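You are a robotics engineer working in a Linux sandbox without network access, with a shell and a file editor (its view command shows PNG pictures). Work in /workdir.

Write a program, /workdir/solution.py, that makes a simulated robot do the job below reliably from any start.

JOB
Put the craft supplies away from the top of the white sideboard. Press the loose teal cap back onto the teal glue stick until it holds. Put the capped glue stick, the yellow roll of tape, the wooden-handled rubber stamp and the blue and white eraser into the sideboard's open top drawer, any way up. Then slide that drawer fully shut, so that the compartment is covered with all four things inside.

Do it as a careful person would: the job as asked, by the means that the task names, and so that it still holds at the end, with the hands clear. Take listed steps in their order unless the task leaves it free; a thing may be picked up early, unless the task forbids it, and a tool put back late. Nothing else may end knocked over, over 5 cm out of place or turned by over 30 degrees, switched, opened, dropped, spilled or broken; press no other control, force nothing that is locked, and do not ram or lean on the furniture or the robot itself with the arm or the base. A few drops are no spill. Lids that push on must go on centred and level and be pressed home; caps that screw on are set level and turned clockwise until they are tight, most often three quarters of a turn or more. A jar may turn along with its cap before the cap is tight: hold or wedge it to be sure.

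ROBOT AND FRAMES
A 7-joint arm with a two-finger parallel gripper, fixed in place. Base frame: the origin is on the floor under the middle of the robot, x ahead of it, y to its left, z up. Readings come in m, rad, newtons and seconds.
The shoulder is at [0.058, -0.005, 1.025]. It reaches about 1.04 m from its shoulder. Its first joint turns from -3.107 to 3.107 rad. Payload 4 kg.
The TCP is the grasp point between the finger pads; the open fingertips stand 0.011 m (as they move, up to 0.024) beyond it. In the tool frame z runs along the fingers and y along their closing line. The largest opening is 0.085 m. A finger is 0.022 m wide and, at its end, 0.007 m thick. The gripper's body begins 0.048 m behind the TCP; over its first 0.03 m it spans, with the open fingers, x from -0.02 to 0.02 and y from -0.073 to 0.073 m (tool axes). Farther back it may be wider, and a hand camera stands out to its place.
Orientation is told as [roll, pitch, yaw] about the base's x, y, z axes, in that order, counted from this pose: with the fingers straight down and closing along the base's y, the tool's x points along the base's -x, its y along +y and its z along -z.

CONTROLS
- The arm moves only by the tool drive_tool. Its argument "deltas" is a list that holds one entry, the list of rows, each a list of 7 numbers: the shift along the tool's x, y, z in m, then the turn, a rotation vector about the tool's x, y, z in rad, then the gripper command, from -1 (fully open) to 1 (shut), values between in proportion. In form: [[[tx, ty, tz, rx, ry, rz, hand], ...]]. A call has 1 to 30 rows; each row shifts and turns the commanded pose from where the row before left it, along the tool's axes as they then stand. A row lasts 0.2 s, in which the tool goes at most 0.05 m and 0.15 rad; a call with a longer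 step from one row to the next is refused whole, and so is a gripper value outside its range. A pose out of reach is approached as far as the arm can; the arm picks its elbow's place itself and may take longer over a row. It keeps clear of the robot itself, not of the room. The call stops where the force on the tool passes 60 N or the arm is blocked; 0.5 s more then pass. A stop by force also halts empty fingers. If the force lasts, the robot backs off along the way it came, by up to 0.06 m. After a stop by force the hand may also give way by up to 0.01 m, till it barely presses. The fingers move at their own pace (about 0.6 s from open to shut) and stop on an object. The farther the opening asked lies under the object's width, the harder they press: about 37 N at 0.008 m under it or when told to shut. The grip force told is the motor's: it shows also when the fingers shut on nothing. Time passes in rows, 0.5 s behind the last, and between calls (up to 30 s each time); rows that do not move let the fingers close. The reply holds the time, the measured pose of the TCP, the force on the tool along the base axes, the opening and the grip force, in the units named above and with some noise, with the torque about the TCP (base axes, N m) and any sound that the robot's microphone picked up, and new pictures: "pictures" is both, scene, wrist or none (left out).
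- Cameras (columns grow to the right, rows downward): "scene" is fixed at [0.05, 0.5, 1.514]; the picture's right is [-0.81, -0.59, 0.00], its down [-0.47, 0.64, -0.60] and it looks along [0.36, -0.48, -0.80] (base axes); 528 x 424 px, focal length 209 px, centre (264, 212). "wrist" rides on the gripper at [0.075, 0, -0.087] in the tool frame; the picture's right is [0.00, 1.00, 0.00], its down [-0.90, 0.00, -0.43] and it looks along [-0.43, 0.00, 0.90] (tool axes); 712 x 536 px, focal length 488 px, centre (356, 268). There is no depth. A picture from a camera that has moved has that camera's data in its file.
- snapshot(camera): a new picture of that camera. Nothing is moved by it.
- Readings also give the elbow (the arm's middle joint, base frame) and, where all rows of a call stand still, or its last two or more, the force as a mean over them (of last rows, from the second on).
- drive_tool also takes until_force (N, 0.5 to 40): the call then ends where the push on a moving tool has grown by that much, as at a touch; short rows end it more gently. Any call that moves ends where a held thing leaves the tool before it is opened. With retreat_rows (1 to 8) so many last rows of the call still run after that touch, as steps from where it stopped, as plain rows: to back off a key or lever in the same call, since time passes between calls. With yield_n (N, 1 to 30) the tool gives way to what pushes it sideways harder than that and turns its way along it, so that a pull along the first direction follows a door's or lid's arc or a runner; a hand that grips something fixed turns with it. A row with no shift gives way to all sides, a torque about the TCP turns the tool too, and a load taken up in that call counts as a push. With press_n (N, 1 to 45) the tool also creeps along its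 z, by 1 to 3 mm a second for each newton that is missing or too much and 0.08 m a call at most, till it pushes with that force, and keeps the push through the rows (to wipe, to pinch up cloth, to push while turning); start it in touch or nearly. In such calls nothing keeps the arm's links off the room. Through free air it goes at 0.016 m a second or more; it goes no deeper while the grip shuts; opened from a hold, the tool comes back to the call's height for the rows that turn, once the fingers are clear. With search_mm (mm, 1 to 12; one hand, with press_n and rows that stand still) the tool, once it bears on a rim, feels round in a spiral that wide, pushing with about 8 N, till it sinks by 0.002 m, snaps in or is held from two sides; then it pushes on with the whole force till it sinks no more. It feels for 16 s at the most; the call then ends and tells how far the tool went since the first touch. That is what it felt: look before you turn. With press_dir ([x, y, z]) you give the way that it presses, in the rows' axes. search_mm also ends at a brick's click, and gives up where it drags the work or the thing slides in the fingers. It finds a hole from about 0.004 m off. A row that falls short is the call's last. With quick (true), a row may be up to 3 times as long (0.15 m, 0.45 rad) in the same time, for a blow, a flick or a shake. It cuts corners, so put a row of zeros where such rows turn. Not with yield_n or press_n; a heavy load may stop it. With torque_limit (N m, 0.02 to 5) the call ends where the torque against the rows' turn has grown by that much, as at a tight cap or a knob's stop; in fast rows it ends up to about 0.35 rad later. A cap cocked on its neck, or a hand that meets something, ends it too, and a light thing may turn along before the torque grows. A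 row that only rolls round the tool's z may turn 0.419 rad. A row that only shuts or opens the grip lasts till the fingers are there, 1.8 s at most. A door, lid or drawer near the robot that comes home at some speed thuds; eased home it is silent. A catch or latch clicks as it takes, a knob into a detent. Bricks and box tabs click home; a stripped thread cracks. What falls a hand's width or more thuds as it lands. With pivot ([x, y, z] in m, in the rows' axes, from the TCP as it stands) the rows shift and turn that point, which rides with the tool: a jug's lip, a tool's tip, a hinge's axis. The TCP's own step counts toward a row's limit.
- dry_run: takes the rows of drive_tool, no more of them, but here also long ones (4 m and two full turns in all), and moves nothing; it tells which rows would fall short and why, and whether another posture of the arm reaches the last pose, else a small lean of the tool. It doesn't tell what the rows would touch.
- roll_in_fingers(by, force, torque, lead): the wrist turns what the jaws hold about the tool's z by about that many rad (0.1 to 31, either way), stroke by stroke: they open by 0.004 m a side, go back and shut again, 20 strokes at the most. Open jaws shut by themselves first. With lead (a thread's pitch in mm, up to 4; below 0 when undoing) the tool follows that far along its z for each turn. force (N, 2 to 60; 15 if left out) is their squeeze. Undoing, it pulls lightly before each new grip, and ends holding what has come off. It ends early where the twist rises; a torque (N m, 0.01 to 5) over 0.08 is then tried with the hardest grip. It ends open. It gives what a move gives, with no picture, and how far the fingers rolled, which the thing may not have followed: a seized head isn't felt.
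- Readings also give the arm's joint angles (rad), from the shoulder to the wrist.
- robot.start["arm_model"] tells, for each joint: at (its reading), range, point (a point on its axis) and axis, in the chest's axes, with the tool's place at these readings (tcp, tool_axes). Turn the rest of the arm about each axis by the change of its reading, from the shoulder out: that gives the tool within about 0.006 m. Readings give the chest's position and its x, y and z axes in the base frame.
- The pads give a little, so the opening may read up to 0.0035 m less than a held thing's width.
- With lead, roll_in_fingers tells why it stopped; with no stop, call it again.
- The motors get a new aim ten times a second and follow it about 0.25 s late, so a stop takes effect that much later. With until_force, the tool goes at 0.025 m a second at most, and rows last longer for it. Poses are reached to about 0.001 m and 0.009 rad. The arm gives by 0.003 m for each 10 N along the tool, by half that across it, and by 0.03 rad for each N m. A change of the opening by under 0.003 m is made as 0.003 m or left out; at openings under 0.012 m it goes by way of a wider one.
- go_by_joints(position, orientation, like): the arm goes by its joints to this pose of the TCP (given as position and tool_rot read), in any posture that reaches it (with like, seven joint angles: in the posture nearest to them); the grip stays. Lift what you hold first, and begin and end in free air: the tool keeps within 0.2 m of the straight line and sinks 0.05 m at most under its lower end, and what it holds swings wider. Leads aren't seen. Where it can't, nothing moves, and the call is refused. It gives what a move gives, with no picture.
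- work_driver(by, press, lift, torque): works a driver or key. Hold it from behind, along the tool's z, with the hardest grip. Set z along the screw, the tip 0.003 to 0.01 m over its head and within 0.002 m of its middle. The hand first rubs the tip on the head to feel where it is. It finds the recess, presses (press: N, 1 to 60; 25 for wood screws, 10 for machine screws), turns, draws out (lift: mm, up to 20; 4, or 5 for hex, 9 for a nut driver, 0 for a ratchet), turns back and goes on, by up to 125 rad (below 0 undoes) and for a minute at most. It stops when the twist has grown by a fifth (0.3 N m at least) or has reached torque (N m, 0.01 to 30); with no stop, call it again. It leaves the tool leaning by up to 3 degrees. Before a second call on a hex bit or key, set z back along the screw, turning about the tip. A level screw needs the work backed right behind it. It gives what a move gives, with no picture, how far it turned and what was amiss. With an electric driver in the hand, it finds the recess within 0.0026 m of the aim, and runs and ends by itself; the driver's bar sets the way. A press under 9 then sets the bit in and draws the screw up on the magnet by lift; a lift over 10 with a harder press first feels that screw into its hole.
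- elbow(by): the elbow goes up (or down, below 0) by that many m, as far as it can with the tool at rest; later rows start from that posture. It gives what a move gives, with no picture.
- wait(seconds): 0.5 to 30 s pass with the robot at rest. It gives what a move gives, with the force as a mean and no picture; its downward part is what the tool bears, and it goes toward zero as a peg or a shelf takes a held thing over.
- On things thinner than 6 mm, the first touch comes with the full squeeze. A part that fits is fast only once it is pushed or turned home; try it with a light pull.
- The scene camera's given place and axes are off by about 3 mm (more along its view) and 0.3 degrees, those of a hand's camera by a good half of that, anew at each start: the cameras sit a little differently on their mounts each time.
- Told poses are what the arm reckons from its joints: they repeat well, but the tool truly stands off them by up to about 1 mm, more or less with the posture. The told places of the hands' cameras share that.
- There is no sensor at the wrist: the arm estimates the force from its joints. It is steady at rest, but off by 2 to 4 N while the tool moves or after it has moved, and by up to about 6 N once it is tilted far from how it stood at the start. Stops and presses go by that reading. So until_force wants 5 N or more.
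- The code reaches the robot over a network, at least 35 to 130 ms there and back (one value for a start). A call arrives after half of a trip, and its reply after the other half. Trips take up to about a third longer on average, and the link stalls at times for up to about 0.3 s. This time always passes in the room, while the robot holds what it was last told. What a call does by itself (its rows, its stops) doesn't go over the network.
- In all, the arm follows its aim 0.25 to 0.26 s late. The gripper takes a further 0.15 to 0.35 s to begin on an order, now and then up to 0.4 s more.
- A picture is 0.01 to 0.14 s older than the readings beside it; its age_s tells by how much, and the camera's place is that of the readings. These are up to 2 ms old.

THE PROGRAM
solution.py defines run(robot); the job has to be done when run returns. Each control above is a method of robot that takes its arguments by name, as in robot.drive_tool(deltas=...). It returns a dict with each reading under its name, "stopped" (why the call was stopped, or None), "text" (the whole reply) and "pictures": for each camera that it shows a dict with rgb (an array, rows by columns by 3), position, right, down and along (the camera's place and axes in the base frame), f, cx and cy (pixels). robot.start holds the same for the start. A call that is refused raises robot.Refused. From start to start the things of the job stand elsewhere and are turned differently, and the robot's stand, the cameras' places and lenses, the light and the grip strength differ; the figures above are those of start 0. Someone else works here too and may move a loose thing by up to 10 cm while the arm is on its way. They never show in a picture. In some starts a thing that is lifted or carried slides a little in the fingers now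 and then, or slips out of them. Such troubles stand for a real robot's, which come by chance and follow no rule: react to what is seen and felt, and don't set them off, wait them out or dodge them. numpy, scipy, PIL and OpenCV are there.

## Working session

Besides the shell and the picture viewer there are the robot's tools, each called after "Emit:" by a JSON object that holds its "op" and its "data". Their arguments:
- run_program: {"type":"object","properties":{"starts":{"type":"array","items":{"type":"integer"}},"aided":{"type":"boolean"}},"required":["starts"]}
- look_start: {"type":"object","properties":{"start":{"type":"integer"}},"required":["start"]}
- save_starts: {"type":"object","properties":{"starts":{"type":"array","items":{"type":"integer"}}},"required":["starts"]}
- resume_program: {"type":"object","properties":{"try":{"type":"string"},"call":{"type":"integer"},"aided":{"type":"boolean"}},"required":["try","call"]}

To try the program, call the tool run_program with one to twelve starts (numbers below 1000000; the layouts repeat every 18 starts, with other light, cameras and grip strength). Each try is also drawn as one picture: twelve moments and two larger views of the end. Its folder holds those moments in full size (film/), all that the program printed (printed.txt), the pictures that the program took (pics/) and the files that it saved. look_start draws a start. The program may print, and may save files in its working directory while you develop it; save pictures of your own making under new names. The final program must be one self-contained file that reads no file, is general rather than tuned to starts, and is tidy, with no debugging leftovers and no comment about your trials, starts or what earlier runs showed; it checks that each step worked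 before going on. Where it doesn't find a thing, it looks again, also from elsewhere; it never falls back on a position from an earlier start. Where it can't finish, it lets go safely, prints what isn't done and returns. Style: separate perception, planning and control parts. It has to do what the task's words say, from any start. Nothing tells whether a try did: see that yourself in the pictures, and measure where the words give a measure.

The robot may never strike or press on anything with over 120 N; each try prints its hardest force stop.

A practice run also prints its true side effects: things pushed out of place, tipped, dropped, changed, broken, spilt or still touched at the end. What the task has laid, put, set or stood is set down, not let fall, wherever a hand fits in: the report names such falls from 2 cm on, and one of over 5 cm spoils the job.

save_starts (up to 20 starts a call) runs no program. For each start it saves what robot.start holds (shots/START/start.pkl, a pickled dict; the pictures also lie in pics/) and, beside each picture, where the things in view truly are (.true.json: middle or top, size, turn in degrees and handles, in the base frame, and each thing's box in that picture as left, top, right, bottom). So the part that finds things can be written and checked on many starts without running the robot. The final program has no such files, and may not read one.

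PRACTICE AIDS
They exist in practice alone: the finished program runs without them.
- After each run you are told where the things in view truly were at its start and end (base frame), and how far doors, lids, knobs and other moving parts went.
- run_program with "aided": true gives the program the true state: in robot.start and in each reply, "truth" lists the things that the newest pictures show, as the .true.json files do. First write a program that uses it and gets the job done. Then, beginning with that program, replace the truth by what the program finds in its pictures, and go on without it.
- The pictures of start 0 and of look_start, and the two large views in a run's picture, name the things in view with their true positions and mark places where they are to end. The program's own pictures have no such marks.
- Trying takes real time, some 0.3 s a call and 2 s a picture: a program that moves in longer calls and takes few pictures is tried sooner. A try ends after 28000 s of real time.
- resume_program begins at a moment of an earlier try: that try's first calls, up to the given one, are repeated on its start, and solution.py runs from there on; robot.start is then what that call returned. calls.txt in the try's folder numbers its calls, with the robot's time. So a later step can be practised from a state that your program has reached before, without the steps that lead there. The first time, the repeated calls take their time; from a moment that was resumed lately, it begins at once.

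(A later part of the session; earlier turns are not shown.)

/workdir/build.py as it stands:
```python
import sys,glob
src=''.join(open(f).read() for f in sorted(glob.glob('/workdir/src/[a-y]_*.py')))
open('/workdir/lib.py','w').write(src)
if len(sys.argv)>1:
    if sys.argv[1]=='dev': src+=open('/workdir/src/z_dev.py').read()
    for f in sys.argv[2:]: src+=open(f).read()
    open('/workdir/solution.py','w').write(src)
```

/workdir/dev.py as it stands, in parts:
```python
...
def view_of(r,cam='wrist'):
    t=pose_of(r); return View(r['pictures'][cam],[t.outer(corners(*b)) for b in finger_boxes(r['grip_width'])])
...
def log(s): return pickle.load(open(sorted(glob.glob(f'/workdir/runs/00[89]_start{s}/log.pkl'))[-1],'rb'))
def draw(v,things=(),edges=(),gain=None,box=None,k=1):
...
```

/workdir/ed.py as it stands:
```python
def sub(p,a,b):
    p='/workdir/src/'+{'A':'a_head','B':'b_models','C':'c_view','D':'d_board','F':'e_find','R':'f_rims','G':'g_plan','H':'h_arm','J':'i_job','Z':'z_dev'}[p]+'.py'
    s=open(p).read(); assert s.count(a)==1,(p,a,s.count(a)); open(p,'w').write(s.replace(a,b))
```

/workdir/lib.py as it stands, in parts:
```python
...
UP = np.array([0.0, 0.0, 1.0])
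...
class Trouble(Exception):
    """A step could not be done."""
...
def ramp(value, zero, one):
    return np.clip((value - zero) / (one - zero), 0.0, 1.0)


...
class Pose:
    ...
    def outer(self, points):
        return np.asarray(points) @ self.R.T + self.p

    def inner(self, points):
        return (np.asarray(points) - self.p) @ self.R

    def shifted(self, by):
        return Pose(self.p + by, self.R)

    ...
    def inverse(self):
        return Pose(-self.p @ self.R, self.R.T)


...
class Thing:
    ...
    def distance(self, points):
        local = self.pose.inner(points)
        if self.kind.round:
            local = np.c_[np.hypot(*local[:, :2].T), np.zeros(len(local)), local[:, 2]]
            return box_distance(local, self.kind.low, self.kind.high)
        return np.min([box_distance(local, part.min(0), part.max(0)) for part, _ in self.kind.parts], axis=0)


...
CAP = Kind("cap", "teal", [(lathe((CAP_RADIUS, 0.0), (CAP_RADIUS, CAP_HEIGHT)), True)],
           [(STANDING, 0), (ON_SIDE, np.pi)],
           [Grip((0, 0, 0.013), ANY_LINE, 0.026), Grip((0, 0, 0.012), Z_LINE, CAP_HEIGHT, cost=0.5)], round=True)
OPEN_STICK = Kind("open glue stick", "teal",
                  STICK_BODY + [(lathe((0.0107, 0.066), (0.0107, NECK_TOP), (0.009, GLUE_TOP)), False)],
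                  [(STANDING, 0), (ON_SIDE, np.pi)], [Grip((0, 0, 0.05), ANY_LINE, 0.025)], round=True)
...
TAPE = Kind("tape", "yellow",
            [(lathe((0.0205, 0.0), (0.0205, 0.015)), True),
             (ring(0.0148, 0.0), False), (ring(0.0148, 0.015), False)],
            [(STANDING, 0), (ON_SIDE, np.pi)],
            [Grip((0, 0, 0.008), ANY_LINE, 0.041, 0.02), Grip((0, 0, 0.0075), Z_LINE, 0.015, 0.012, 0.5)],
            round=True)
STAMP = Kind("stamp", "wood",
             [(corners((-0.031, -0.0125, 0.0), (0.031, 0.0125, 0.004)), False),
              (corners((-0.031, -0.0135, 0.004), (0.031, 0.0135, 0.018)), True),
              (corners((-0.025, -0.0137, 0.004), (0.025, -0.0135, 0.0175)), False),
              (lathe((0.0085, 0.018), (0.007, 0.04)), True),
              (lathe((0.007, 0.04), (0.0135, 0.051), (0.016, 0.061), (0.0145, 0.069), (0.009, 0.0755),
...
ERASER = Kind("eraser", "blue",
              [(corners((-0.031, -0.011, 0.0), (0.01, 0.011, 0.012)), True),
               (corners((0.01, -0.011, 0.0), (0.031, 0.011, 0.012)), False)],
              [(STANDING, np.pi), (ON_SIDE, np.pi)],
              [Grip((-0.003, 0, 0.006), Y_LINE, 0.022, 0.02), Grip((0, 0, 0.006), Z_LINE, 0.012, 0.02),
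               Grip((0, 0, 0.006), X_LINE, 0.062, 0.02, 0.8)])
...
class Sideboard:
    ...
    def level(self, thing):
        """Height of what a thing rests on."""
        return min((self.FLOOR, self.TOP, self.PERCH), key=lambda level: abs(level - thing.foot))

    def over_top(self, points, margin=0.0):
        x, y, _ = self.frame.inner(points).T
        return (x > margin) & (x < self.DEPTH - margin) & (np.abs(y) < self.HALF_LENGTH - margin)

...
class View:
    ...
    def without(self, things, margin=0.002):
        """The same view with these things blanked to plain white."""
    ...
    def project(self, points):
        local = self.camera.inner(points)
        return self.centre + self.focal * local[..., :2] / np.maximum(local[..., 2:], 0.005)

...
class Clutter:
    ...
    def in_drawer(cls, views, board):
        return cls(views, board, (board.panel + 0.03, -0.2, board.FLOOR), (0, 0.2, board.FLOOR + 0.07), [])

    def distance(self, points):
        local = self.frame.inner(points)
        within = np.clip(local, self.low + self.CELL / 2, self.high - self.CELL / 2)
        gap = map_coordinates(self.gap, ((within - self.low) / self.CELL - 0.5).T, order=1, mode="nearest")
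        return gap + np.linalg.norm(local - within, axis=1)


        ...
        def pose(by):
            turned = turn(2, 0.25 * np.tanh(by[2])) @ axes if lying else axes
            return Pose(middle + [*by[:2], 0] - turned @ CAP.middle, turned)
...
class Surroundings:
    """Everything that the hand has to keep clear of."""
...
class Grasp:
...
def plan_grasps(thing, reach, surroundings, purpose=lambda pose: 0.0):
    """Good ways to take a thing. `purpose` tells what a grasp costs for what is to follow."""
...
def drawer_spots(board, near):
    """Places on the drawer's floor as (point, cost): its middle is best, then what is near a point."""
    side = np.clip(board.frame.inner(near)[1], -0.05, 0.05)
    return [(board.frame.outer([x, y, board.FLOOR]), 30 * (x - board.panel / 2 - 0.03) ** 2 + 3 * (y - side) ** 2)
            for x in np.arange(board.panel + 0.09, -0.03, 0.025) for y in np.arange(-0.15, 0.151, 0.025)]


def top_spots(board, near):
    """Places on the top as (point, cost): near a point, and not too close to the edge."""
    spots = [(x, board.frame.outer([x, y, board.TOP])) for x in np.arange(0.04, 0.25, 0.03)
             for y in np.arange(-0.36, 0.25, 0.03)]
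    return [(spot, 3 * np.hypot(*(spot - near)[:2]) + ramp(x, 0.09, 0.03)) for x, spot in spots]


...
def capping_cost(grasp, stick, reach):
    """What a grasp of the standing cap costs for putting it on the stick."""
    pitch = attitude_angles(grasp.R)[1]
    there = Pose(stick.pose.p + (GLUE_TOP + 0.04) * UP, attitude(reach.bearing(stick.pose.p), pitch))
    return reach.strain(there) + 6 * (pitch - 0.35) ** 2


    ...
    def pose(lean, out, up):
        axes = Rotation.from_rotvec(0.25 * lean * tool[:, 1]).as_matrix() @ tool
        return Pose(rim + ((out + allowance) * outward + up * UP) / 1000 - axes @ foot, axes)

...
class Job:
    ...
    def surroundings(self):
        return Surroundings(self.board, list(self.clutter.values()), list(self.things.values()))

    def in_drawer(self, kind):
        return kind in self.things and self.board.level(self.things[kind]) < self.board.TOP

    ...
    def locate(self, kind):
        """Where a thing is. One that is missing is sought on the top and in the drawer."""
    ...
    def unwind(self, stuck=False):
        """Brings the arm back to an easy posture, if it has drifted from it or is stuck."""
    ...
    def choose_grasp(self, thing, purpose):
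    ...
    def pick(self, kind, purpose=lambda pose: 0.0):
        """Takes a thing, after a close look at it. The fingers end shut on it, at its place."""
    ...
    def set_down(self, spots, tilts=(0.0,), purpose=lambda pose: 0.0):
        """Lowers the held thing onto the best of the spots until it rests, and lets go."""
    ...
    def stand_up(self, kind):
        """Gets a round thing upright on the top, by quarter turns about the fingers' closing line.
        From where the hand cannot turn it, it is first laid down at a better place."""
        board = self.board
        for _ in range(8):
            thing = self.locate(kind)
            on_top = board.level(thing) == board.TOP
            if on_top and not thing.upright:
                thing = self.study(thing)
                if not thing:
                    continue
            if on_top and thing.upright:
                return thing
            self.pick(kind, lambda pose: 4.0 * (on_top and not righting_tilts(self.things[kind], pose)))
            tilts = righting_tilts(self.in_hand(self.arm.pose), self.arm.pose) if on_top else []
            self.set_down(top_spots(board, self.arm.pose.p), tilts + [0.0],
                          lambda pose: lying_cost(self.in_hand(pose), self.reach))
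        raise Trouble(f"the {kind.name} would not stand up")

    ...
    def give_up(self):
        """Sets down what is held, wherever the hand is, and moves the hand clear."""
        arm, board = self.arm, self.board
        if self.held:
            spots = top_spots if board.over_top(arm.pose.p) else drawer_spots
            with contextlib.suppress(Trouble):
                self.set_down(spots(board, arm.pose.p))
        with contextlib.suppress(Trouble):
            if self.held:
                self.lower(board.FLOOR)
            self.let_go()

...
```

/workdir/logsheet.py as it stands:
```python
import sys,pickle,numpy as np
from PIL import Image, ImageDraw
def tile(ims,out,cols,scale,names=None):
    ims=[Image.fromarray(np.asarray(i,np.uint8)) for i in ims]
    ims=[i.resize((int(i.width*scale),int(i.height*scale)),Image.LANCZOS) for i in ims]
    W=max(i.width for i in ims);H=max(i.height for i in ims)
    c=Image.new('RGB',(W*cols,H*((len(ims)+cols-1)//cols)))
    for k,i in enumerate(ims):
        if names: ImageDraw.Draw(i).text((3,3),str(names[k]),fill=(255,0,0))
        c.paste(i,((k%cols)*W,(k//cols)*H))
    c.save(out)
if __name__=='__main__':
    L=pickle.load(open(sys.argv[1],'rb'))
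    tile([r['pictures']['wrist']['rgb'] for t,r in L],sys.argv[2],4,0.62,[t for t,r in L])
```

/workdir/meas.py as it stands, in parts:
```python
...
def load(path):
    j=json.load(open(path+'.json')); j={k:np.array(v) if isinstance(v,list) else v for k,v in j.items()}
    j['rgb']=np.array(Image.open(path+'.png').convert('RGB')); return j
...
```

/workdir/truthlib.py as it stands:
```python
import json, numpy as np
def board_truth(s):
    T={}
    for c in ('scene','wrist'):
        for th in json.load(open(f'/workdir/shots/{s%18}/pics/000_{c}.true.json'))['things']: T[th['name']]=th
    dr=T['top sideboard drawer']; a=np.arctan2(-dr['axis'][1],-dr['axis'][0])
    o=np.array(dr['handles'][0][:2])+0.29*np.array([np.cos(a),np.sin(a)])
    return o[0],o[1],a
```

```bash
cd /workdir && cp -r src src_v1 && cat > e1.py <<'EOF'
from ed import sub
sub('G','''TIP_CLEARANCE = 0.003
''','''TIP_CLEARANCE = 0.003
HEMMED_IN = 7.0     # the crowding from which a grasp leaves too thin a gap
''')
sub('G','''def plan_set_downs(held''','''def neighbour_in_way(thing, reach, surroundings, purpose):
    """The neighbour on the top that is best set aside before a hemmed-in thing is taken, or None."""
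    def crowding(wanted, among, purpose=lambda pose: 0.0):
        grasps = plan_grasps(wanted, reach, among, purpose)
        return grasps[0].crowding if grasps else 20.0

    board, now = surroundings.board, crowding(thing, surroundings, purpose)
    near = [other for other in surroundings.things if other is not thing and board.level(other) == board.TOP
            and np.linalg.norm(other.middle - thing.middle) < 0.14]
    if now < HEMMED_IN or not near or crowding(thing, surroundings.without(*near), purpose) > now - 2:
        return None
    return min(near, key=lambda other: crowding(thing, surroundings.without(other), purpose)
               + 1.5 * crowding(other, surroundings) + 10 * np.linalg.norm(other.middle - thing.middle))


def plan_set_downs(held''')
sub('G','''    def way_out(self, pose, points):''','''    def without(self, *things):
        return Surroundings(self.board, self.clutter, [thing for thing in self.things if thing not in things])

    def way_out(self, pose, points):''')
sub('G','''def top_spots(board, near):
    """Places on the top as (point, cost): near a point, and not too close to the edge."""
    spots = [(x, board.frame.outer([x, y, board.TOP])) for x in np.arange(0.04, 0.25, 0.03)
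             for y in np.arange(-0.36, 0.25, 0.03)]
    return [(spot, 3 * np.hypot(*(spot - near)[:2]) + ramp(x, 0.09, 0.03)) for x, spot in spots]
''','''def top_spots(board, near, shunned=()):
    """Places on the top as (point, cost): near a point, and not too close to the edge or to the shunned things."""
    def cost(spot):
        company = sum(ramp(np.hypot(*(spot - thing.middle)[:2]), 0.14, 0.06) for thing in shunned)
        return 3 * np.hypot(*(spot - near)[:2]) + ramp(board.frame.inner(spot)[0], 0.09, 0.03) + 4 * company

    spots = [board.frame.outer([x, y, board.TOP]) for x in np.arange(0.04, 0.25, 0.03)
             for y in np.arange(-0.36, 0.25, 0.03)]
    return [(spot, cost(spot)) for spot in spots]
''')
sub('J','''    def pick(self, kind, purpose=lambda pose: 0.0):
        """Takes a thing, after a close look at it. The fingers end shut on it, at its place."""
        arm, thing = self.arm, self.locate(kind)
        self.unwind()
        grasp = self.choose_grasp(thing, purpose)
''','''    def pick(self, kind, purpose=lambda pose: 0.0):
        """Takes a thing, after setting aside on the top those neighbours that hem it in."""
        for _ in range(3):
            neighbour = neighbour_in_way(self.locate(kind), self.reach, self.surroundings, purpose)
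            if not neighbour:
                break
            try:
                self.take(neighbour.kind)
                self.set_down(top_spots(self.board, neighbour.middle, self.things.values()))
            finally:
                self.things.pop(kind, None)     # so that the top is looked over anew
        self.take(kind, purpose)

    def take(self, kind, purpose=lambda pose: 0.0):
        """Grips a thing, after a close look at it. The fingers end shut on it, at its place."""
        arm, thing = self.arm, self.locate(kind)
        self.unwind()
        grasp = self.choose_grasp(thing, purpose)
        bearable = max(grasp.crowding, HEMMED_IN) + 2
''')
sub('J','''                break
        arm.asked = grasp.opening
''','''                break
        if grasp.crowding > bearable:
            raise Trouble(f"the {kind.name} is hemmed in")
        arm.asked = grasp.opening
''')
sub('J','''        if not self.held:
            thing = self.locate(kind)
            if self.in_drawer(kind):''','''        if self.held and self.held.kind is not kind:
            self.set_down(top_spots(self.board, self.arm.pose.p))
        if not self.held:
            thing = self.locate(kind)
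            if self.in_drawer(kind):''')
sub('J','''capping_cost(pose, stick, self.reach))''','''capping_cost(pose, self.things.get(OPEN_STICK, stick), self.reach))''')
sub('Z',"f_code.co_name=='pick'","f_code.co_name=='take'")
sub('Z',"'cap_is_inverted')","'neighbour_in_way')")
sub('Z','{x.opening:.3f}>','{x.opening:.3f} cr{x.crowding:.1f}>')
EOF
python e1.py && python build.py dev && cat > troom.py <<'EOF'
from dev import *
scenes=pickle.load(open('scenes.pkl','rb')); K={k.name:k for k in (CAP,OPEN_STICK,TAPE,STAMP,ERASER)}
rng=np.random.default_rng(int(sys.argv[1]))
def best(T,kind,reach,board,cl,purpose=lambda p:0.):
    g=plan_grasps(T[kind],reach,Surroundings(board,cl,list(T.values())),purpose); return g[0] if g else None
def trial(lay,move):
    reach,board,things,cl=scenes[lay]; T={K[n]:Thing(K[n],p) for n,p in things}; note=f'lay{lay}'
    if move:
        while True:
            k=list(T)[rng.integers(5)]; a=rng.uniform(0,7); d=rng.uniform(.04,.1)
            new=Thing(k,T[k].pose.shifted([d*np.cos(a),d*np.sin(a),0])); P=new.pose.outer(k.points)
            gaps=[t.distance(P).min() for t in T.values() if t.kind is not k]
            if 0.005<min(gaps)<0.035 and board.over_top(P,0.01).all() and cl[1].distance(P).min()>0.01: break
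        T[k]=new; note+=f' moved {k.name} gap {min(gaps):.3f}'
    for kind in (CAP,TAPE,STAMP,ERASER):
        purpose=(lambda p:capping_cost(p,T[OPEN_STICK],reach)) if kind is CAP else lambda p:0.
        for _ in range(3):
            t0=time.time(); n=neighbour_in_way(T[kind],reach,Surroundings(board,cl,list(T.values())),purpose)
            if not n: break
            g=best(T,n.kind,reach,board,cl); note+=f' [{n.kind.name} aside {time.time()-t0:.0f}s cr{g.crowding if g else 99:.1f}'
            if not g: break
            held=Thing(n.kind,g.pose.inverse()@n.pose); del T[n.kind]
            ps=plan_set_downs(held,g.width,g.pose,top_spots(board,n.middle,T.values()),reach,Surroundings(board,cl,list(T.values())),(0.,),lambda p:0.)
            T[n.kind]=Thing(n.kind,ps[0]@held.pose); note+=f" {np.round(board.frame.inner(n.middle)[:2],2)}->{np.round(board.frame.inner(T[n.kind].middle)[:2],2)}]"
        g=best(T,kind,reach,board,cl,purpose); note+=f' {kind.name} {g.crowding if g else 99:.1f}'
        del T[kind]
        if kind is CAP: del T[OPEN_STICK]
    print(note,flush=True)
if sys.argv[1]=='0':
    for lay in (17,1): trial(lay,False)
for i in range(18): trial(i,True)
EOF
(timeout 500 python troom.py 0 > o0.txt 2>&1 & timeout 500 python troom.py 1 > o1.txt 2>&1; wait); cat o0.txt o1.txt
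```

```text
lay17 [stamp aside 5s cr0.0 [ 0.04 -0.17]->[ 0.04 -0.27]] cap 0.0 tape 0.0 stamp 0.0 eraser 0.0
lay1 cap 6.6 tape 0.0 stamp 0.0 eraser 0.0
lay0 moved open glue stick gap 0.006 cap 0.0 tape 0.0 stamp 0.0 eraser 1.2
lay1 moved stamp gap 0.019 cap 0.0 tape 0.0 stamp 0.0 eraser 0.0
lay2 moved cap gap 0.032 cap 0.0 tape 0.0 stamp 0.0 eraser 0.0
lay3 moved tape gap 0.007 cap 5.8 tape 0.0 stamp 0.0 eraser 0.0
lay4 moved stamp gap 0.026 cap 0.6 tape 0.0 stamp 0.0 eraser 0.9
lay5 moved open glue stick gap 0.022 cap 3.9 tape 0.0 stamp 0.0 eraser 0.0
lay6 moved open glue stick gap 0.011 cap 0.0 tape 0.0 stamp 0.0 eraser 3.8
lay7 moved cap gap 0.032 cap 0.0 tape 0.0 stamp 0.0 eraser 0.0
lay8 moved cap gap 0.018 cap 0.0 tape 0.0 stamp 0.0 eraser 0.0
lay9 moved cap gap 0.026 cap 0.0 tape 0.0 stamp 0.0 eraser 0.5
lay10 moved eraser gap 0.006 cap 0.0 tape 0.0 stamp 0.0 eraser 0.0
lay11 moved eraser gap 0.032 cap 0.0 tape 0.0 stamp 0.0 eraser 0.0
lay12 moved cap gap 0.013 [stamp aside 1s cr0.0 [0.15 0.07]->[0.19 0.24]] cap 0.0 tape 0.0 stamp 0.0 eraser 4.2
lay13 moved open glue stick gap 0.016 cap 1.8 tape 0.0 stamp 0.0 eraser 0.0
lay14 moved eraser gap 0.029 cap 0.0 tape 0.0 stamp 0.0 eraser 0.0
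lay15 moved cap gap 0.026 cap 0.0 tape 0.0 stamp 0.0 eraser 7.3
lay16 moved eraser gap 0.018 cap 0.0 tape 0.2 stamp 0.0 eraser 0.0
lay17 moved stamp gap 0.028 cap 6.1 tape 0.0 stamp 0.0 eraser 0.0
lay0 moved tape gap 0.017 cap 0.0 tape 0.0 stamp 0.0 eraser 1.2
lay1 moved eraser gap 0.017 cap 6.6 tape 0.0 stamp 0.0 eraser 0.0
lay2 moved cap gap 0.022 cap 0.0 tape 0.0 stamp 0.0 eraser 0.0
lay3 moved tape gap 0.029 cap 0.2 tape 0.0 stamp 0.0 eraser 0.0
lay4 moved tape gap 0.022 cap 0.0 tape 0.0 stamp 0.0 eraser 0.9
lay5 moved cap gap 0.035 cap 0.3 tape 0.0 stamp 0.0 eraser 0.0
lay6 moved open glue stick gap 0.028 cap 0.0 tape 0.0 stamp 0.0 eraser 3.8
lay7 moved cap gap 0.025 cap 0.5 tape 0.0 stamp 0.0 eraser 0.0
lay8 moved tape gap 0.021 cap 3.8 tape 0.0 stamp 0.0 eraser 0.0
lay9 moved cap gap 0.022 cap 0.0 tape 0.0 stamp 0.0 eraser 0.5
lay10 moved stamp gap 0.018 cap 0.0 tape 0.0 stamp 0.0 eraser 0.0
lay11 moved tape gap 0.030 cap 0.0 tape 0.0 stamp 0.0 eraser 0.0
lay12 moved stamp gap 0.022 cap 0.0 tape 0.0 stamp 0.0 eraser 4.2
lay13 moved tape gap 0.023 cap 0.0 tape 0.0 stamp 0.0 eraser 0.0
lay14 moved stamp gap 0.007 cap 1.7 tape 0.0 stamp 0.0 eraser 0.0
lay15 moved stamp gap 0.025 cap 0.0 tape 0.0 stamp 0.0 eraser 7.3
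lay16 moved stamp gap 0.031 cap 6.0 tape 0.2 stamp 0.0 eraser 0.0
lay17 moved open glue stick gap 0.020 [stamp aside 5s cr0.0 [ 0.04 -0.17]->[ 0.04 -0.27]] cap 0.0 tape 0.0 stamp 0.0 eraser 0.0
```

```bash
cd /workdir && cat > tcl.py <<'EOF'
from dev import *
scenes=pickle.load(open('scenes.pkl','rb')); ims=[]
for s in (30,32,34,36,41,42):
    path=sorted(glob.glob(f'runs/03[26]_start{s}'))[-1]; L=pickle.load(open(path+'/log.pkl','rb'))
    reach,board,things,cl=scenes[s%18]
    vs=[view_of(r) for _,r in L[1:5]]; v=max(vs[1:],key=lambda v:board.frame.inner(v.camera.p)[1])
    spots=np.array([p for p,_ in top_spots(board,np.zeros(3))])
    d=cl[1].distance(spots+0.005*UP); im=np.ascontiguousarray(draw(v))
    for p,x in zip(v.project(spots),d): cv2.circle(im,tuple(map(int,p)),4,(255,0,0) if x<0.005 else (255,160,0) if x<0.03 else (0,160,0),-1)
    ims.append(cv2.resize(im,None,fx=.7,fy=.7))
cv2.imwrite('v/a.png',np.vstack([np.hstack(ims[:3]),np.hstack(ims[3:])])[...,::-1])
EOF
python tcl.py
```

```text
(no output)
```

View /workdir/v/a.png

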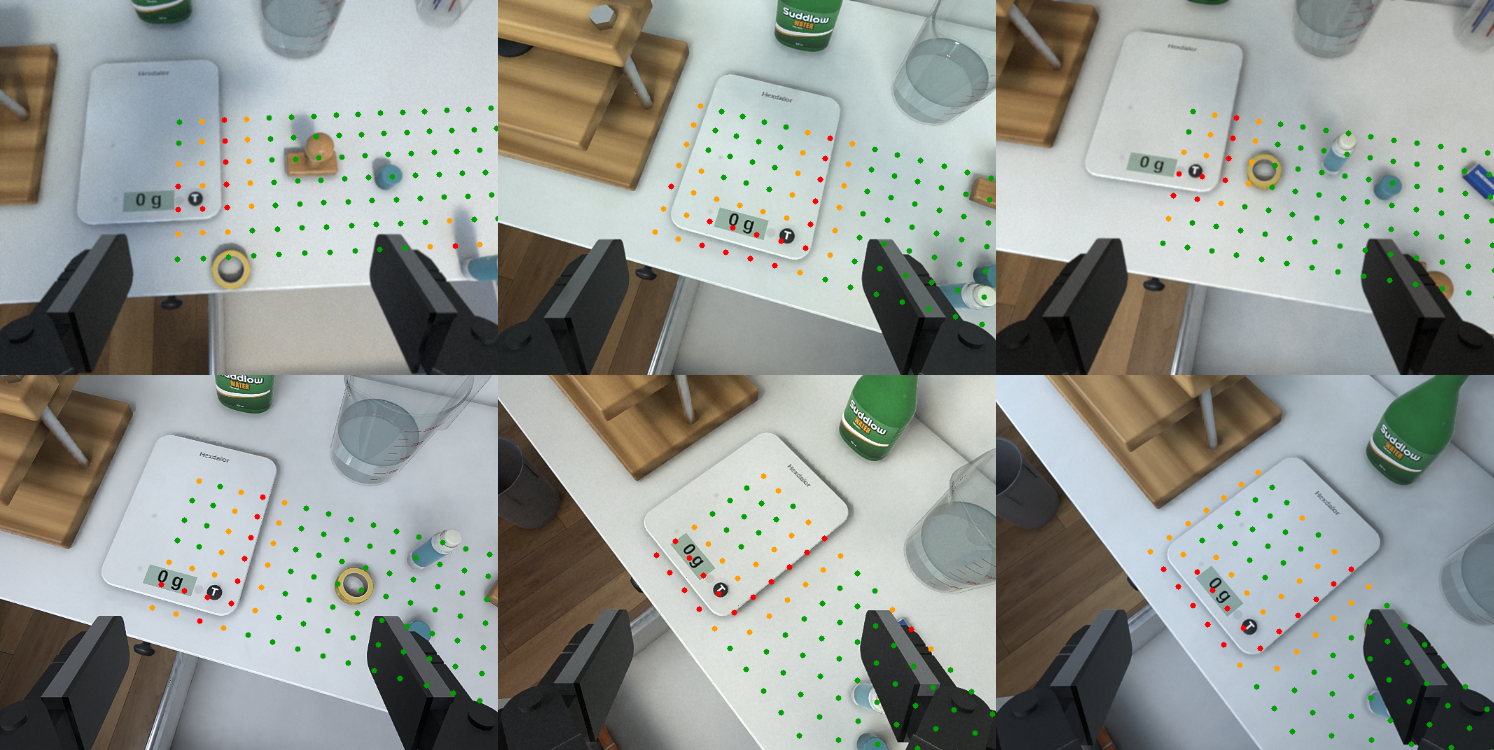

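```bash
cd /workdir && cat > e2.py <<'EOF'
from ed import sub
import re
sub('G','''def top_spots(board, near, shunned=()):
    """Places on the top as (point, cost): near a point, and not too close to the edge or to the shunned things."""
    def cost(spot):
        company = sum(ramp(np.hypot(*(spot - thing.middle)[:2]), 0.14, 0.06) for thing in shunned)
        return 3 * np.hypot(*(spot - near)[:2]) + ramp(board.frame.inner(spot)[0], 0.09, 0.03) + 4 * company

    spots = [board.frame.outer([x, y, board.TOP]) for x in np.arange(0.04, 0.25, 0.03)
             for y in np.arange(-0.36, 0.25, 0.03)]
    return [(spot, cost(spot)) for spot in spots]
''','''def top_spots(surroundings, near, shunned=()):
    """Places on the top as (point, cost): near a point, and not too close to the edge or to the shunned things.
    What looks free behind clutter may be the plain upper face of something flat."""
    board, spots = surroundings.board, []
    for x, y in itertools.product(np.arange(0.04, 0.25, 0.03), np.arange(-0.36, 0.25, 0.03)):
        from_edge = board.frame.outer(np.linspace((0.02, y, board.TOP), (x, y, board.TOP), 24))
        spot = from_edge[-1]
        behind = any(clutter.distance(from_edge).min() < 0.01 for clutter in surroundings.clutter)
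        company = sum(ramp(np.hypot(*(spot - thing.middle)[:2]), 0.14, 0.06) for thing in shunned)
        spots.append((spot, 3 * np.hypot(*(spot - near)[:2]) + ramp(x, 0.09, 0.03) + 8 * behind + 4 * company))
    return spots
''')
s=open('src/i_job.py').read()
s=s.replace('top_spots(self.board,','top_spots(self.surroundings,').replace('top_spots(board, self','top_spots(self.surroundings, self')
open('src/i_job.py','w').write(s)
sub('J','''            spots = top_spots if board.over_top(arm.pose.p) else drawer_spots
            with contextlib.suppress(Trouble):
                self.set_down(spots(board, arm.pose.p))
''','''            here = arm.pose.p
            with contextlib.suppress(Trouble):
                self.set_down(top_spots(self.surroundings, here) if board.over_top(here) else drawer_spots(board, here))
''')
EOF
python e2.py && python build.py dev && grep -n "top_spots" src/*.py x_*.py && awk 'length>120' lib.py
sed -i 's/top_spots(board,n.middle,T.values())/top_spots(Surroundings(board,cl,[]),n.middle,T.values())/' troom.py
cat > tcl.py <<'EOF'
from dev import *
scenes=pickle.load(open('scenes.pkl','rb')); ims=[]
for s in range(30,48):
    path=sorted(glob.glob(f'runs/03[26]_start{s}'))[-1]; L=pickle.load(open(path+'/log.pkl','rb'))
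    reach,board,things,cl=scenes[s%18]
    vs=[view_of(r) for _,r in L[1:5]]; v=max(vs[1:],key=lambda v:board.frame.inner(v.camera.p)[1])
    sp=top_spots(Surroundings(board,cl,[]),board.frame.outer([.1,0,.8])); im=np.ascontiguousarray(draw(v))
    for p,c in sp: cv2.circle(im,tuple(map(int,v.project(p))),6,(255,0,0) if c>7 else (0,160,0),-1)
    ims.append(cv2.resize(im[:400],None,fx=.45,fy=.45,interpolation=cv2.INTER_AREA))
ims+=[ims[0]*0]*2
cv2.imwrite('v/a.png',np.vstack([np.hstack(ims[i:i+4]) for i in range(0,20,4)])[...,::-1])
EOF
python tcl.py
```

```text
src/g_plan.py:240:def top_spots(surroundings, near, shunned=()):
src/i_job.py:209:                self.set_down(top_spots(self.surroundings, neighbour.middle, self.things.values()))
src/i_job.py:287:            self.set_down(top_spots(self.surroundings, self.arm.pose.p))
src/i_job.py:317:            self.set_down(top_spots(self.surroundings, self.arm.pose.p), tilts + [0.0],
src/i_job.py:323:            self.set_down(top_spots(self.surroundings, self.arm.pose.p))
src/i_job.py:443:                self.set_down(top_spots(self.surroundings, here) if board.over_top(here) else drawer_spots(board, here))
x_flip.py:26:        self.set_down(top_spots(self.board, self.arm.pose.p), tilts + [0.0], lambda pose: lying_cost(flipped(self.in_hand(pose)), self.reach))
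x_slip.py:14:        p=b.frame.outer([.15,-.1,.8]); p=min(top_spots(b,arm.pose.p),key=lambda s:s[1]+30*self.surroundings.crowding([Pose(s[0]+.03*UP,FINGERS_DOWN)],hand_points(.08))+9*abs(b.frame.inner(s[0])[0]-.14))[0]+.05*UP
x_slip.py:26:            self.set_down(top_spots(self.board,self.arm.pose.p),[-1.2]); del self.things[OPEN_STICK]; self.locate(OPEN_STICK)
```

View /workdir/v/a.png

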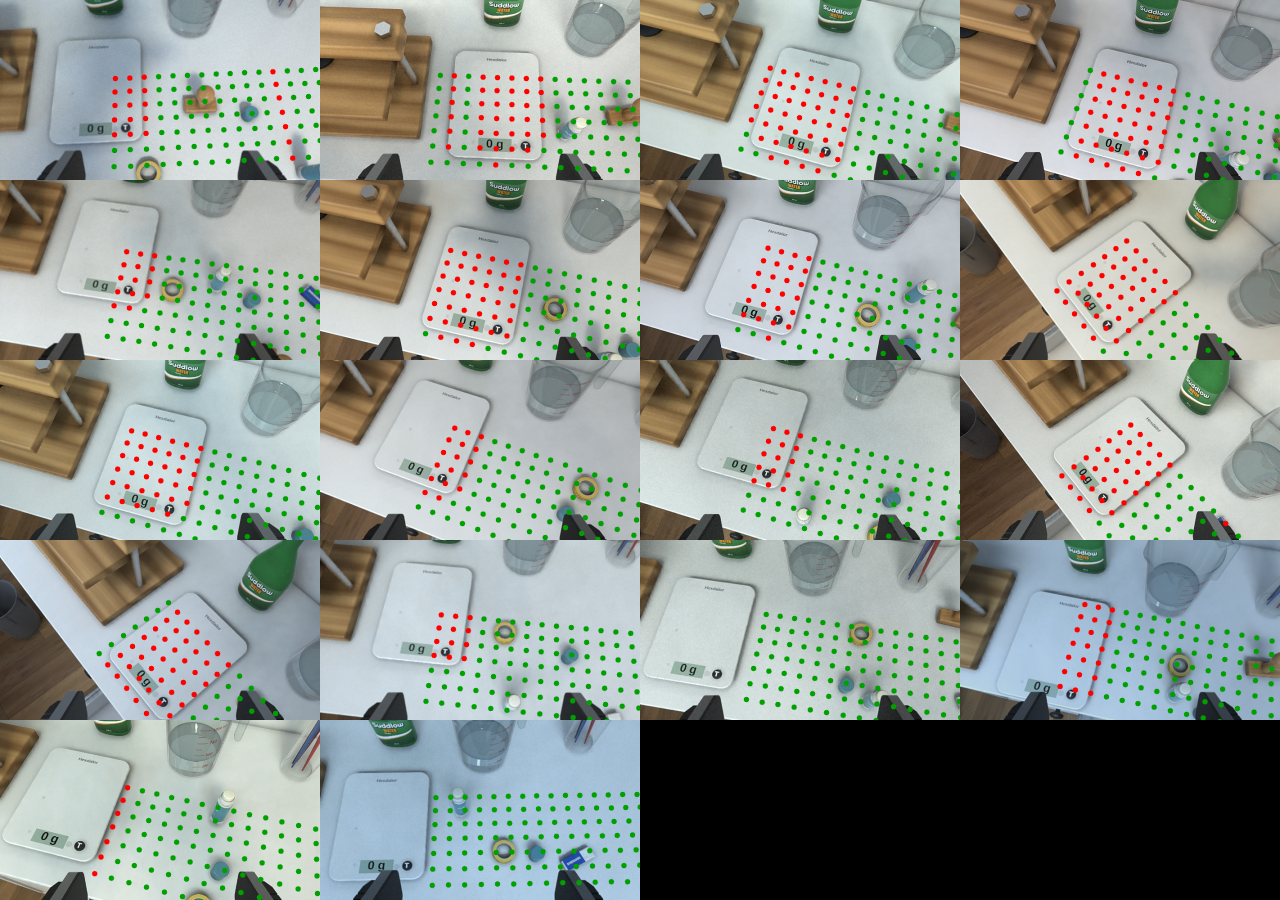

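```bash
cd /workdir && cat > e3.py <<'EOF'
from ed import sub
sub('G','distance(from_edge).min() < 0.01 for','distance(from_edge).min() < 0.018 for')
sub('G','+ ramp(x, 0.09, 0.03) + 8 * behind + 4 * company','+ 2 * ramp(x, 0.09, 0.03) + 8 * behind + 3 * company')
EOF
python e3.py && python build.py dev && sed -i 's/^for i in range(18): trial(i,True)/for i in range(int(sys.argv[2])): trial(i%18,True)/' troom.py && sed -i 's/k=list(T)\[rng.integers(5)\]; a=/k=list(T)[rng.integers(5)]; a=/; s/if 0.005<min(gaps)<0.035 and/if 0.003<min(gaps)<0.02 and/' troom.py && (timeout 550 python troom.py 0 54 > o0.txt 2>&1 & timeout 550 python troom.py 5 54 > o1.txt 2>&1; wait); cat o0.txt o1.txt | grep -E "aside|99|Error| [89]\.[0-9]| 1[0-9]\.[0-9]"; wc -l o0.txt o1.txt
```

```text
lay17 [stamp aside 5s cr0.0 [ 0.04 -0.17]->[ 0.07 -0.27]] cap 0.0 tape 0.0 stamp 0.0 eraser 0.0
lay8 moved cap gap 0.020 [open glue stick aside 4s cr0.0 [0.07 0.02]->[0.1  0.18]] cap 0.0 tape 0.0 stamp 0.0 eraser 0.0
lay11 moved eraser gap 0.006 [tape aside 5s cr0.0 [0.1  0.11]->[ 0.13 -0.09]] cap 4.6 tape 0.0 stamp 0.0 eraser 0.0
lay12 moved stamp gap 0.004 [stamp aside 2s cr0.0 [0.11 0.03]->[0.16 0.12]] cap 0.0 tape 0.0 stamp 0.0 eraser 4.2
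lay17 moved stamp gap 0.007 [stamp aside 7s cr0.0 [ 0.04 -0.12]->[ 0.07 -0.27]] cap 0.0 tape 0.0 stamp 0.0 eraser 0.0
lay12 moved stamp gap 0.005 [stamp aside 1s cr0.0 [0.12 0.03]->[0.16 0.12]] cap 0.0 tape 0.0 stamp 0.0 eraser 4.2
lay13 moved cap gap 0.015 [stamp aside 4s cr0.0 [ 0.14 -0.12]->[0.13 0.18]] cap 0.7 tape 0.0 stamp 0.0 eraser 0.0
lay17 moved cap gap 0.020 [open glue stick aside 3s cr0.0 [ 0.06 -0.06]->[ 0.04 -0.3 ]] cap 0.0 tape 0.0 stamp 0.0 eraser 0.0
lay12 moved stamp gap 0.016 [stamp aside 1s cr0.0 [0.1  0.04]->[0.13 0.12]] cap 0.0 tape 0.0 stamp 0.0 eraser 4.2
lay13 moved stamp gap 0.009 [stamp aside 6s cr0.0 [ 0.06 -0.17]->[0.13 0.18]] cap 0.0 tape 0.0 stamp 0.0 eraser 0.0
lay17 moved cap gap 0.012 [stamp aside 3s cr0.0 [ 0.04 -0.17]->[ 0.04 -0.27]] cap 0.0 tape 0.0 stamp 0.0 eraser 0.0
lay15 moved stamp gap 0.008 [stamp aside 4s cr0.0 [ 0.07 -0.12]->[ 0.1  -0.27]] cap 0.0 tape 0.0 stamp 0.0 eraser 7.3
lay1 moved cap gap 0.016 [open glue stick aside 4s cr0.0 [ 0.05 -0.07]->[ 0.16 -0.3 ]] cap 0.0 tape 0.0 stamp 0.0 eraser 0.0
lay17 moved cap gap 0.007 [stamp aside 5s cr0.0 [ 0.04 -0.17]->[ 0.1  -0.27]] cap 0.0 tape 0.0 stamp 0.1 eraser 0.0
lay1 moved stamp gap 0.015 [stamp aside 7s cr0.0 [ 0.08 -0.16]->[ 0.1  -0.27]] cap 0.0 tape 0.0 stamp 0.0 eraser 0.0
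lay17 moved cap gap 0.018 [open glue stick aside 5s cr0.0 [ 0.06 -0.06]->[ 0.04 -0.3 ]] cap 0.0 tape 0.0 stamp 0.0 eraser 0.0
  56 o0.txt
  54 o1.txt
 110 total
```

Emit:
{"op": "run_program", "data": {"starts": [107,53,71,55], "aided": true}}

```text
start 107: the program ran to its end; ended at 288 s after 116 calls; force stops 0; side effects: none; picture: runs/039_start107/film.png
truly, at the start (base frame, m): glue stick middle [0.203, -0.696, 0.842], turned -122.0 degrees; washi tape roll middle [0.279, -0.775, 0.807], turned -92.0 degrees; top sideboard drawer inside top [0.27, -0.58, 0.576], turned 180.0 degrees; rubber stamp middle [0.099, -0.679, 0.839], turned 92.0 degrees; top sideboard drawer middle [0.27, -0.518, 0.628], slid to 0.28 (shut 0.0, open 0.348)
truly, at the end (base frame, m): top sideboard drawer middle [0.27, -0.798, 0.628], slid to -0.0 (shut 0.0, open 0.348); kitchen scale tare button middle [0.377, -0.712, 0.819], slid to -0.0 (shut 0.0, open 0.002); kitchen scale middle [0.432, -0.798, 0.809], turned 180.0 degrees; measuring jug middle [0.221, -0.968, 0.872], turned -150.0 degrees
truly, parts that move: top sideboard drawer slides from 0 (shut) to 348 (open) mm: 280 at the start, -0 to 280 on the way, -0 at the end; kitchen scale tare button slides from 0 (shut) to 2 (open) mm: -0 at the start, -0 to -0 on the way, -0 at the end; book press crank turns from 0 (shut) to 2520 (open) degrees: 0.1 at the start, 0.1 to 0.1 on the way, 0.1 at the end; book press platen slides from 0 (shut) to 56 (open) mm: 0 at the start, 0 to 0 on the way, 0 at the end; Advent journal cover turns from 0 (shut) to 175 (open) degrees: -0 at the start, -0 to -0 on the way, -0 at the end; left sideboard door turns from 0 (shut) to 108 (open) degrees: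 0 at the start, 0 to 0 on the way, 0 at the end
Trying again: the fingers did not close on the tape as they should.
All done.

start 53: the program ran to its end; ended at 261 s after 102 calls; force stops 0; side effects: none; picture: runs/039_start53/film.png
truly, at the start (base frame, m): glue stick middle [0.203, -0.696, 0.842], turned -122.0 degrees; top sideboard drawer inside top [0.27, -0.58, 0.576], turned 180.0 degrees; rubber stamp middle [0.099, -0.679, 0.839], turned 92.0 degrees; top sideboard drawer middle [0.27, -0.518, 0.628], slid to 0.28 (shut 0.0, open 0.348)
truly, at the end (base frame, m): top sideboard drawer middle [0.27, -0.798, 0.628], slid to -0.0 (shut 0.0, open 0.348); kitchen scale tare button middle [0.377, -0.712, 0.819], slid to -0.0 (shut 0.0, open 0.002); kitchen scale middle [0.432, -0.798, 0.809], turned 180.0 degrees; measuring jug middle [0.221, -0.968, 0.872], turned -150.0 degrees
truly, parts that move: top sideboard drawer slides from 0 (shut) to 348 (open) mm: 280 at the start, -0 to 280 on the way, -0 at the end; kitchen scale tare button slides from 0 (shut) to 2 (open) mm: -0 at the start, -0 to -0 on the way, -0 at the end; book press crank turns from 0 (shut) to 2520 (open) degrees: 0.1 at the start, 0.1 to 0.1 on the way, 0.1 at the end; book press platen slides from 0 (shut) to 56 (open) mm: 0 at the start, 0 to 0 on the way, 0 at the end; Advent journal cover turns from 0 (shut) to 175 (open) degrees: -0 at the start, -0 to -0 on the way, -0 at the end; left sideboard door turns from 0 (shut) to 108 (open) degrees: 0 at the start, 0 to 0 on the way, 0 at the end
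All done.

start 71: the program ran to its end; ended at 260 s after 102 calls; force stops 0; side effects: none; picture: runs/039_start71/film.png
truly, at the start (base frame, m): glue stick middle [0.203, -0.696, 0.842], turned -122.0 degrees; washi tape roll middle [0.279, -0.775, 0.807], turned -92.0 degrees; top sideboard drawer inside top [0.27, -0.58, 0.576], turned 180.0 degrees; rubber stamp middle [0.099, -0.679, 0.839], turned 92.0 degrees; top sideboard drawer middle [0.27, -0.518, 0.628], slid to 0.28 (shut 0.0, open 0.348)
truly, at the end (base frame, m): top sideboard drawer middle [0.27, -0.798, 0.628], slid to -0.0 (shut 0.0, open 0.348); kitchen scale tare button middle [0.377, -0.712, 0.819], slid to -0.0 (shut 0.0, open 0.002); kitchen scale middle [0.432, -0.798, 0.809], turned 180.0 degrees; measuring jug middle [0.221, -0.968, 0.872], turned -150.0 degrees; sponge middle [-0.11, -0.728, 0.816]
truly, parts that move: top sideboard drawer slides from 0 (shut) to 348 (open) mm: 280 at the start, -0 to 280 on the way, -0 at the end; kitchen scale tare button slides from 0 (shut) to 2 (open) mm: -0 at the start, -0 to -0 on the way, -0 at the end; book press crank turns from 0 (shut) to 2520 (open) degrees: 0.1 at the start, 0.1 to 0.1 on the way, 0.1 at the end; book press platen slides from 0 (shut) to 56 (open) mm: 0 at the start, 0 to 0 on the way, 0 at the end; Advent journal cover turns from 0 (shut) to 175 (open) degrees: -0 at the start, -0 to -0 on the way, -0 at the end; left sideboard door turns from 0 (shut) to 108 (open) degrees: 0 at the start, 0 to 0 on the way, 0 at the end
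All done.

start 55: the program ran to its end; ended at 365 s after 135 calls; force stops 6, the hardest at 91 N; side effects: none; picture: runs/039_start55/film.png
truly, at the start (base frame, m): glue stick middle [0.349, 0.629, 0.842], turned -129.0 degrees; top sideboard drawer inside top [0.219, 0.601, 0.576], turned -45.0 degrees; rubber stamp middle [0.475, 0.604, 0.839], turned -125.0 degrees; eraser middle [0.599, 0.667, 0.806], turned -18.0 degrees; top sideboard drawer middle [0.176, 0.557, 0.628], slid to 0.28 (shut 0.0, open 0.348)
truly, at the end (base frame, m): top sideboard drawer middle [0.374, 0.755, 0.628], slid to -0.0 (shut 0.0, open 0.348); kitchen scale tare button middle [0.231, 0.776, 0.819], slid to -0.0 (shut 0.0, open 0.002); kitchen scale middle [0.253, 0.876, 0.809], turned -45.0 degrees; sponge middle [0.593, 0.437, 0.816]; measuring jug middle [0.521, 0.848, 0.872], turned -15.0 degrees
truly, parts that move: top sideboard drawer slides from 0 (shut) to 348 (open) mm: 280 at the start, -0 to 280 on the way, -0 at the end; kitchen scale tare button slides from 0 (shut) to 2 (open) mm: -0 at the start, -0 to -0 on the way, -0 at the end; Advent journal cover turns from 0 (shut) to 175 (open) degrees: -0 at the start, -0 to -0 on the way, -0 at the end; middle sideboard drawer slides from 0 (shut) to 348 (open) mm: 0 at the start, 0 to 0 on the way, 0 at the end
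Trying again: stopped in row 10: the force on the tool passed its limit at 60 N (the readings are from after the stop); the commanded pose is now the measured one.
Trying again: stopped in row 16: the force on the tool passed its limit at 70 N (the readings are from after the stop); the commanded pose is now the measured one.
Trying again: stopped in row 16: the force on the tool passed its limit at 75 N (the readings are from after the stop); the commanded pose is now the measured one.
Trying again: stopped in row 16: the force on the tool passed its limit at 87 N (the readings are from after the stop); the commanded pose is now the measured one.
Trying again: stopped in row 16: the force on the tool passed its limit at 91 N (the readings are from after the stop); the commanded pose is now the measured one.
Trying again: stopped in row 16: the force on the tool passed its limit at 84 N (the readings are from after the stop); the commanded pose is now the measured one.
All done.
```

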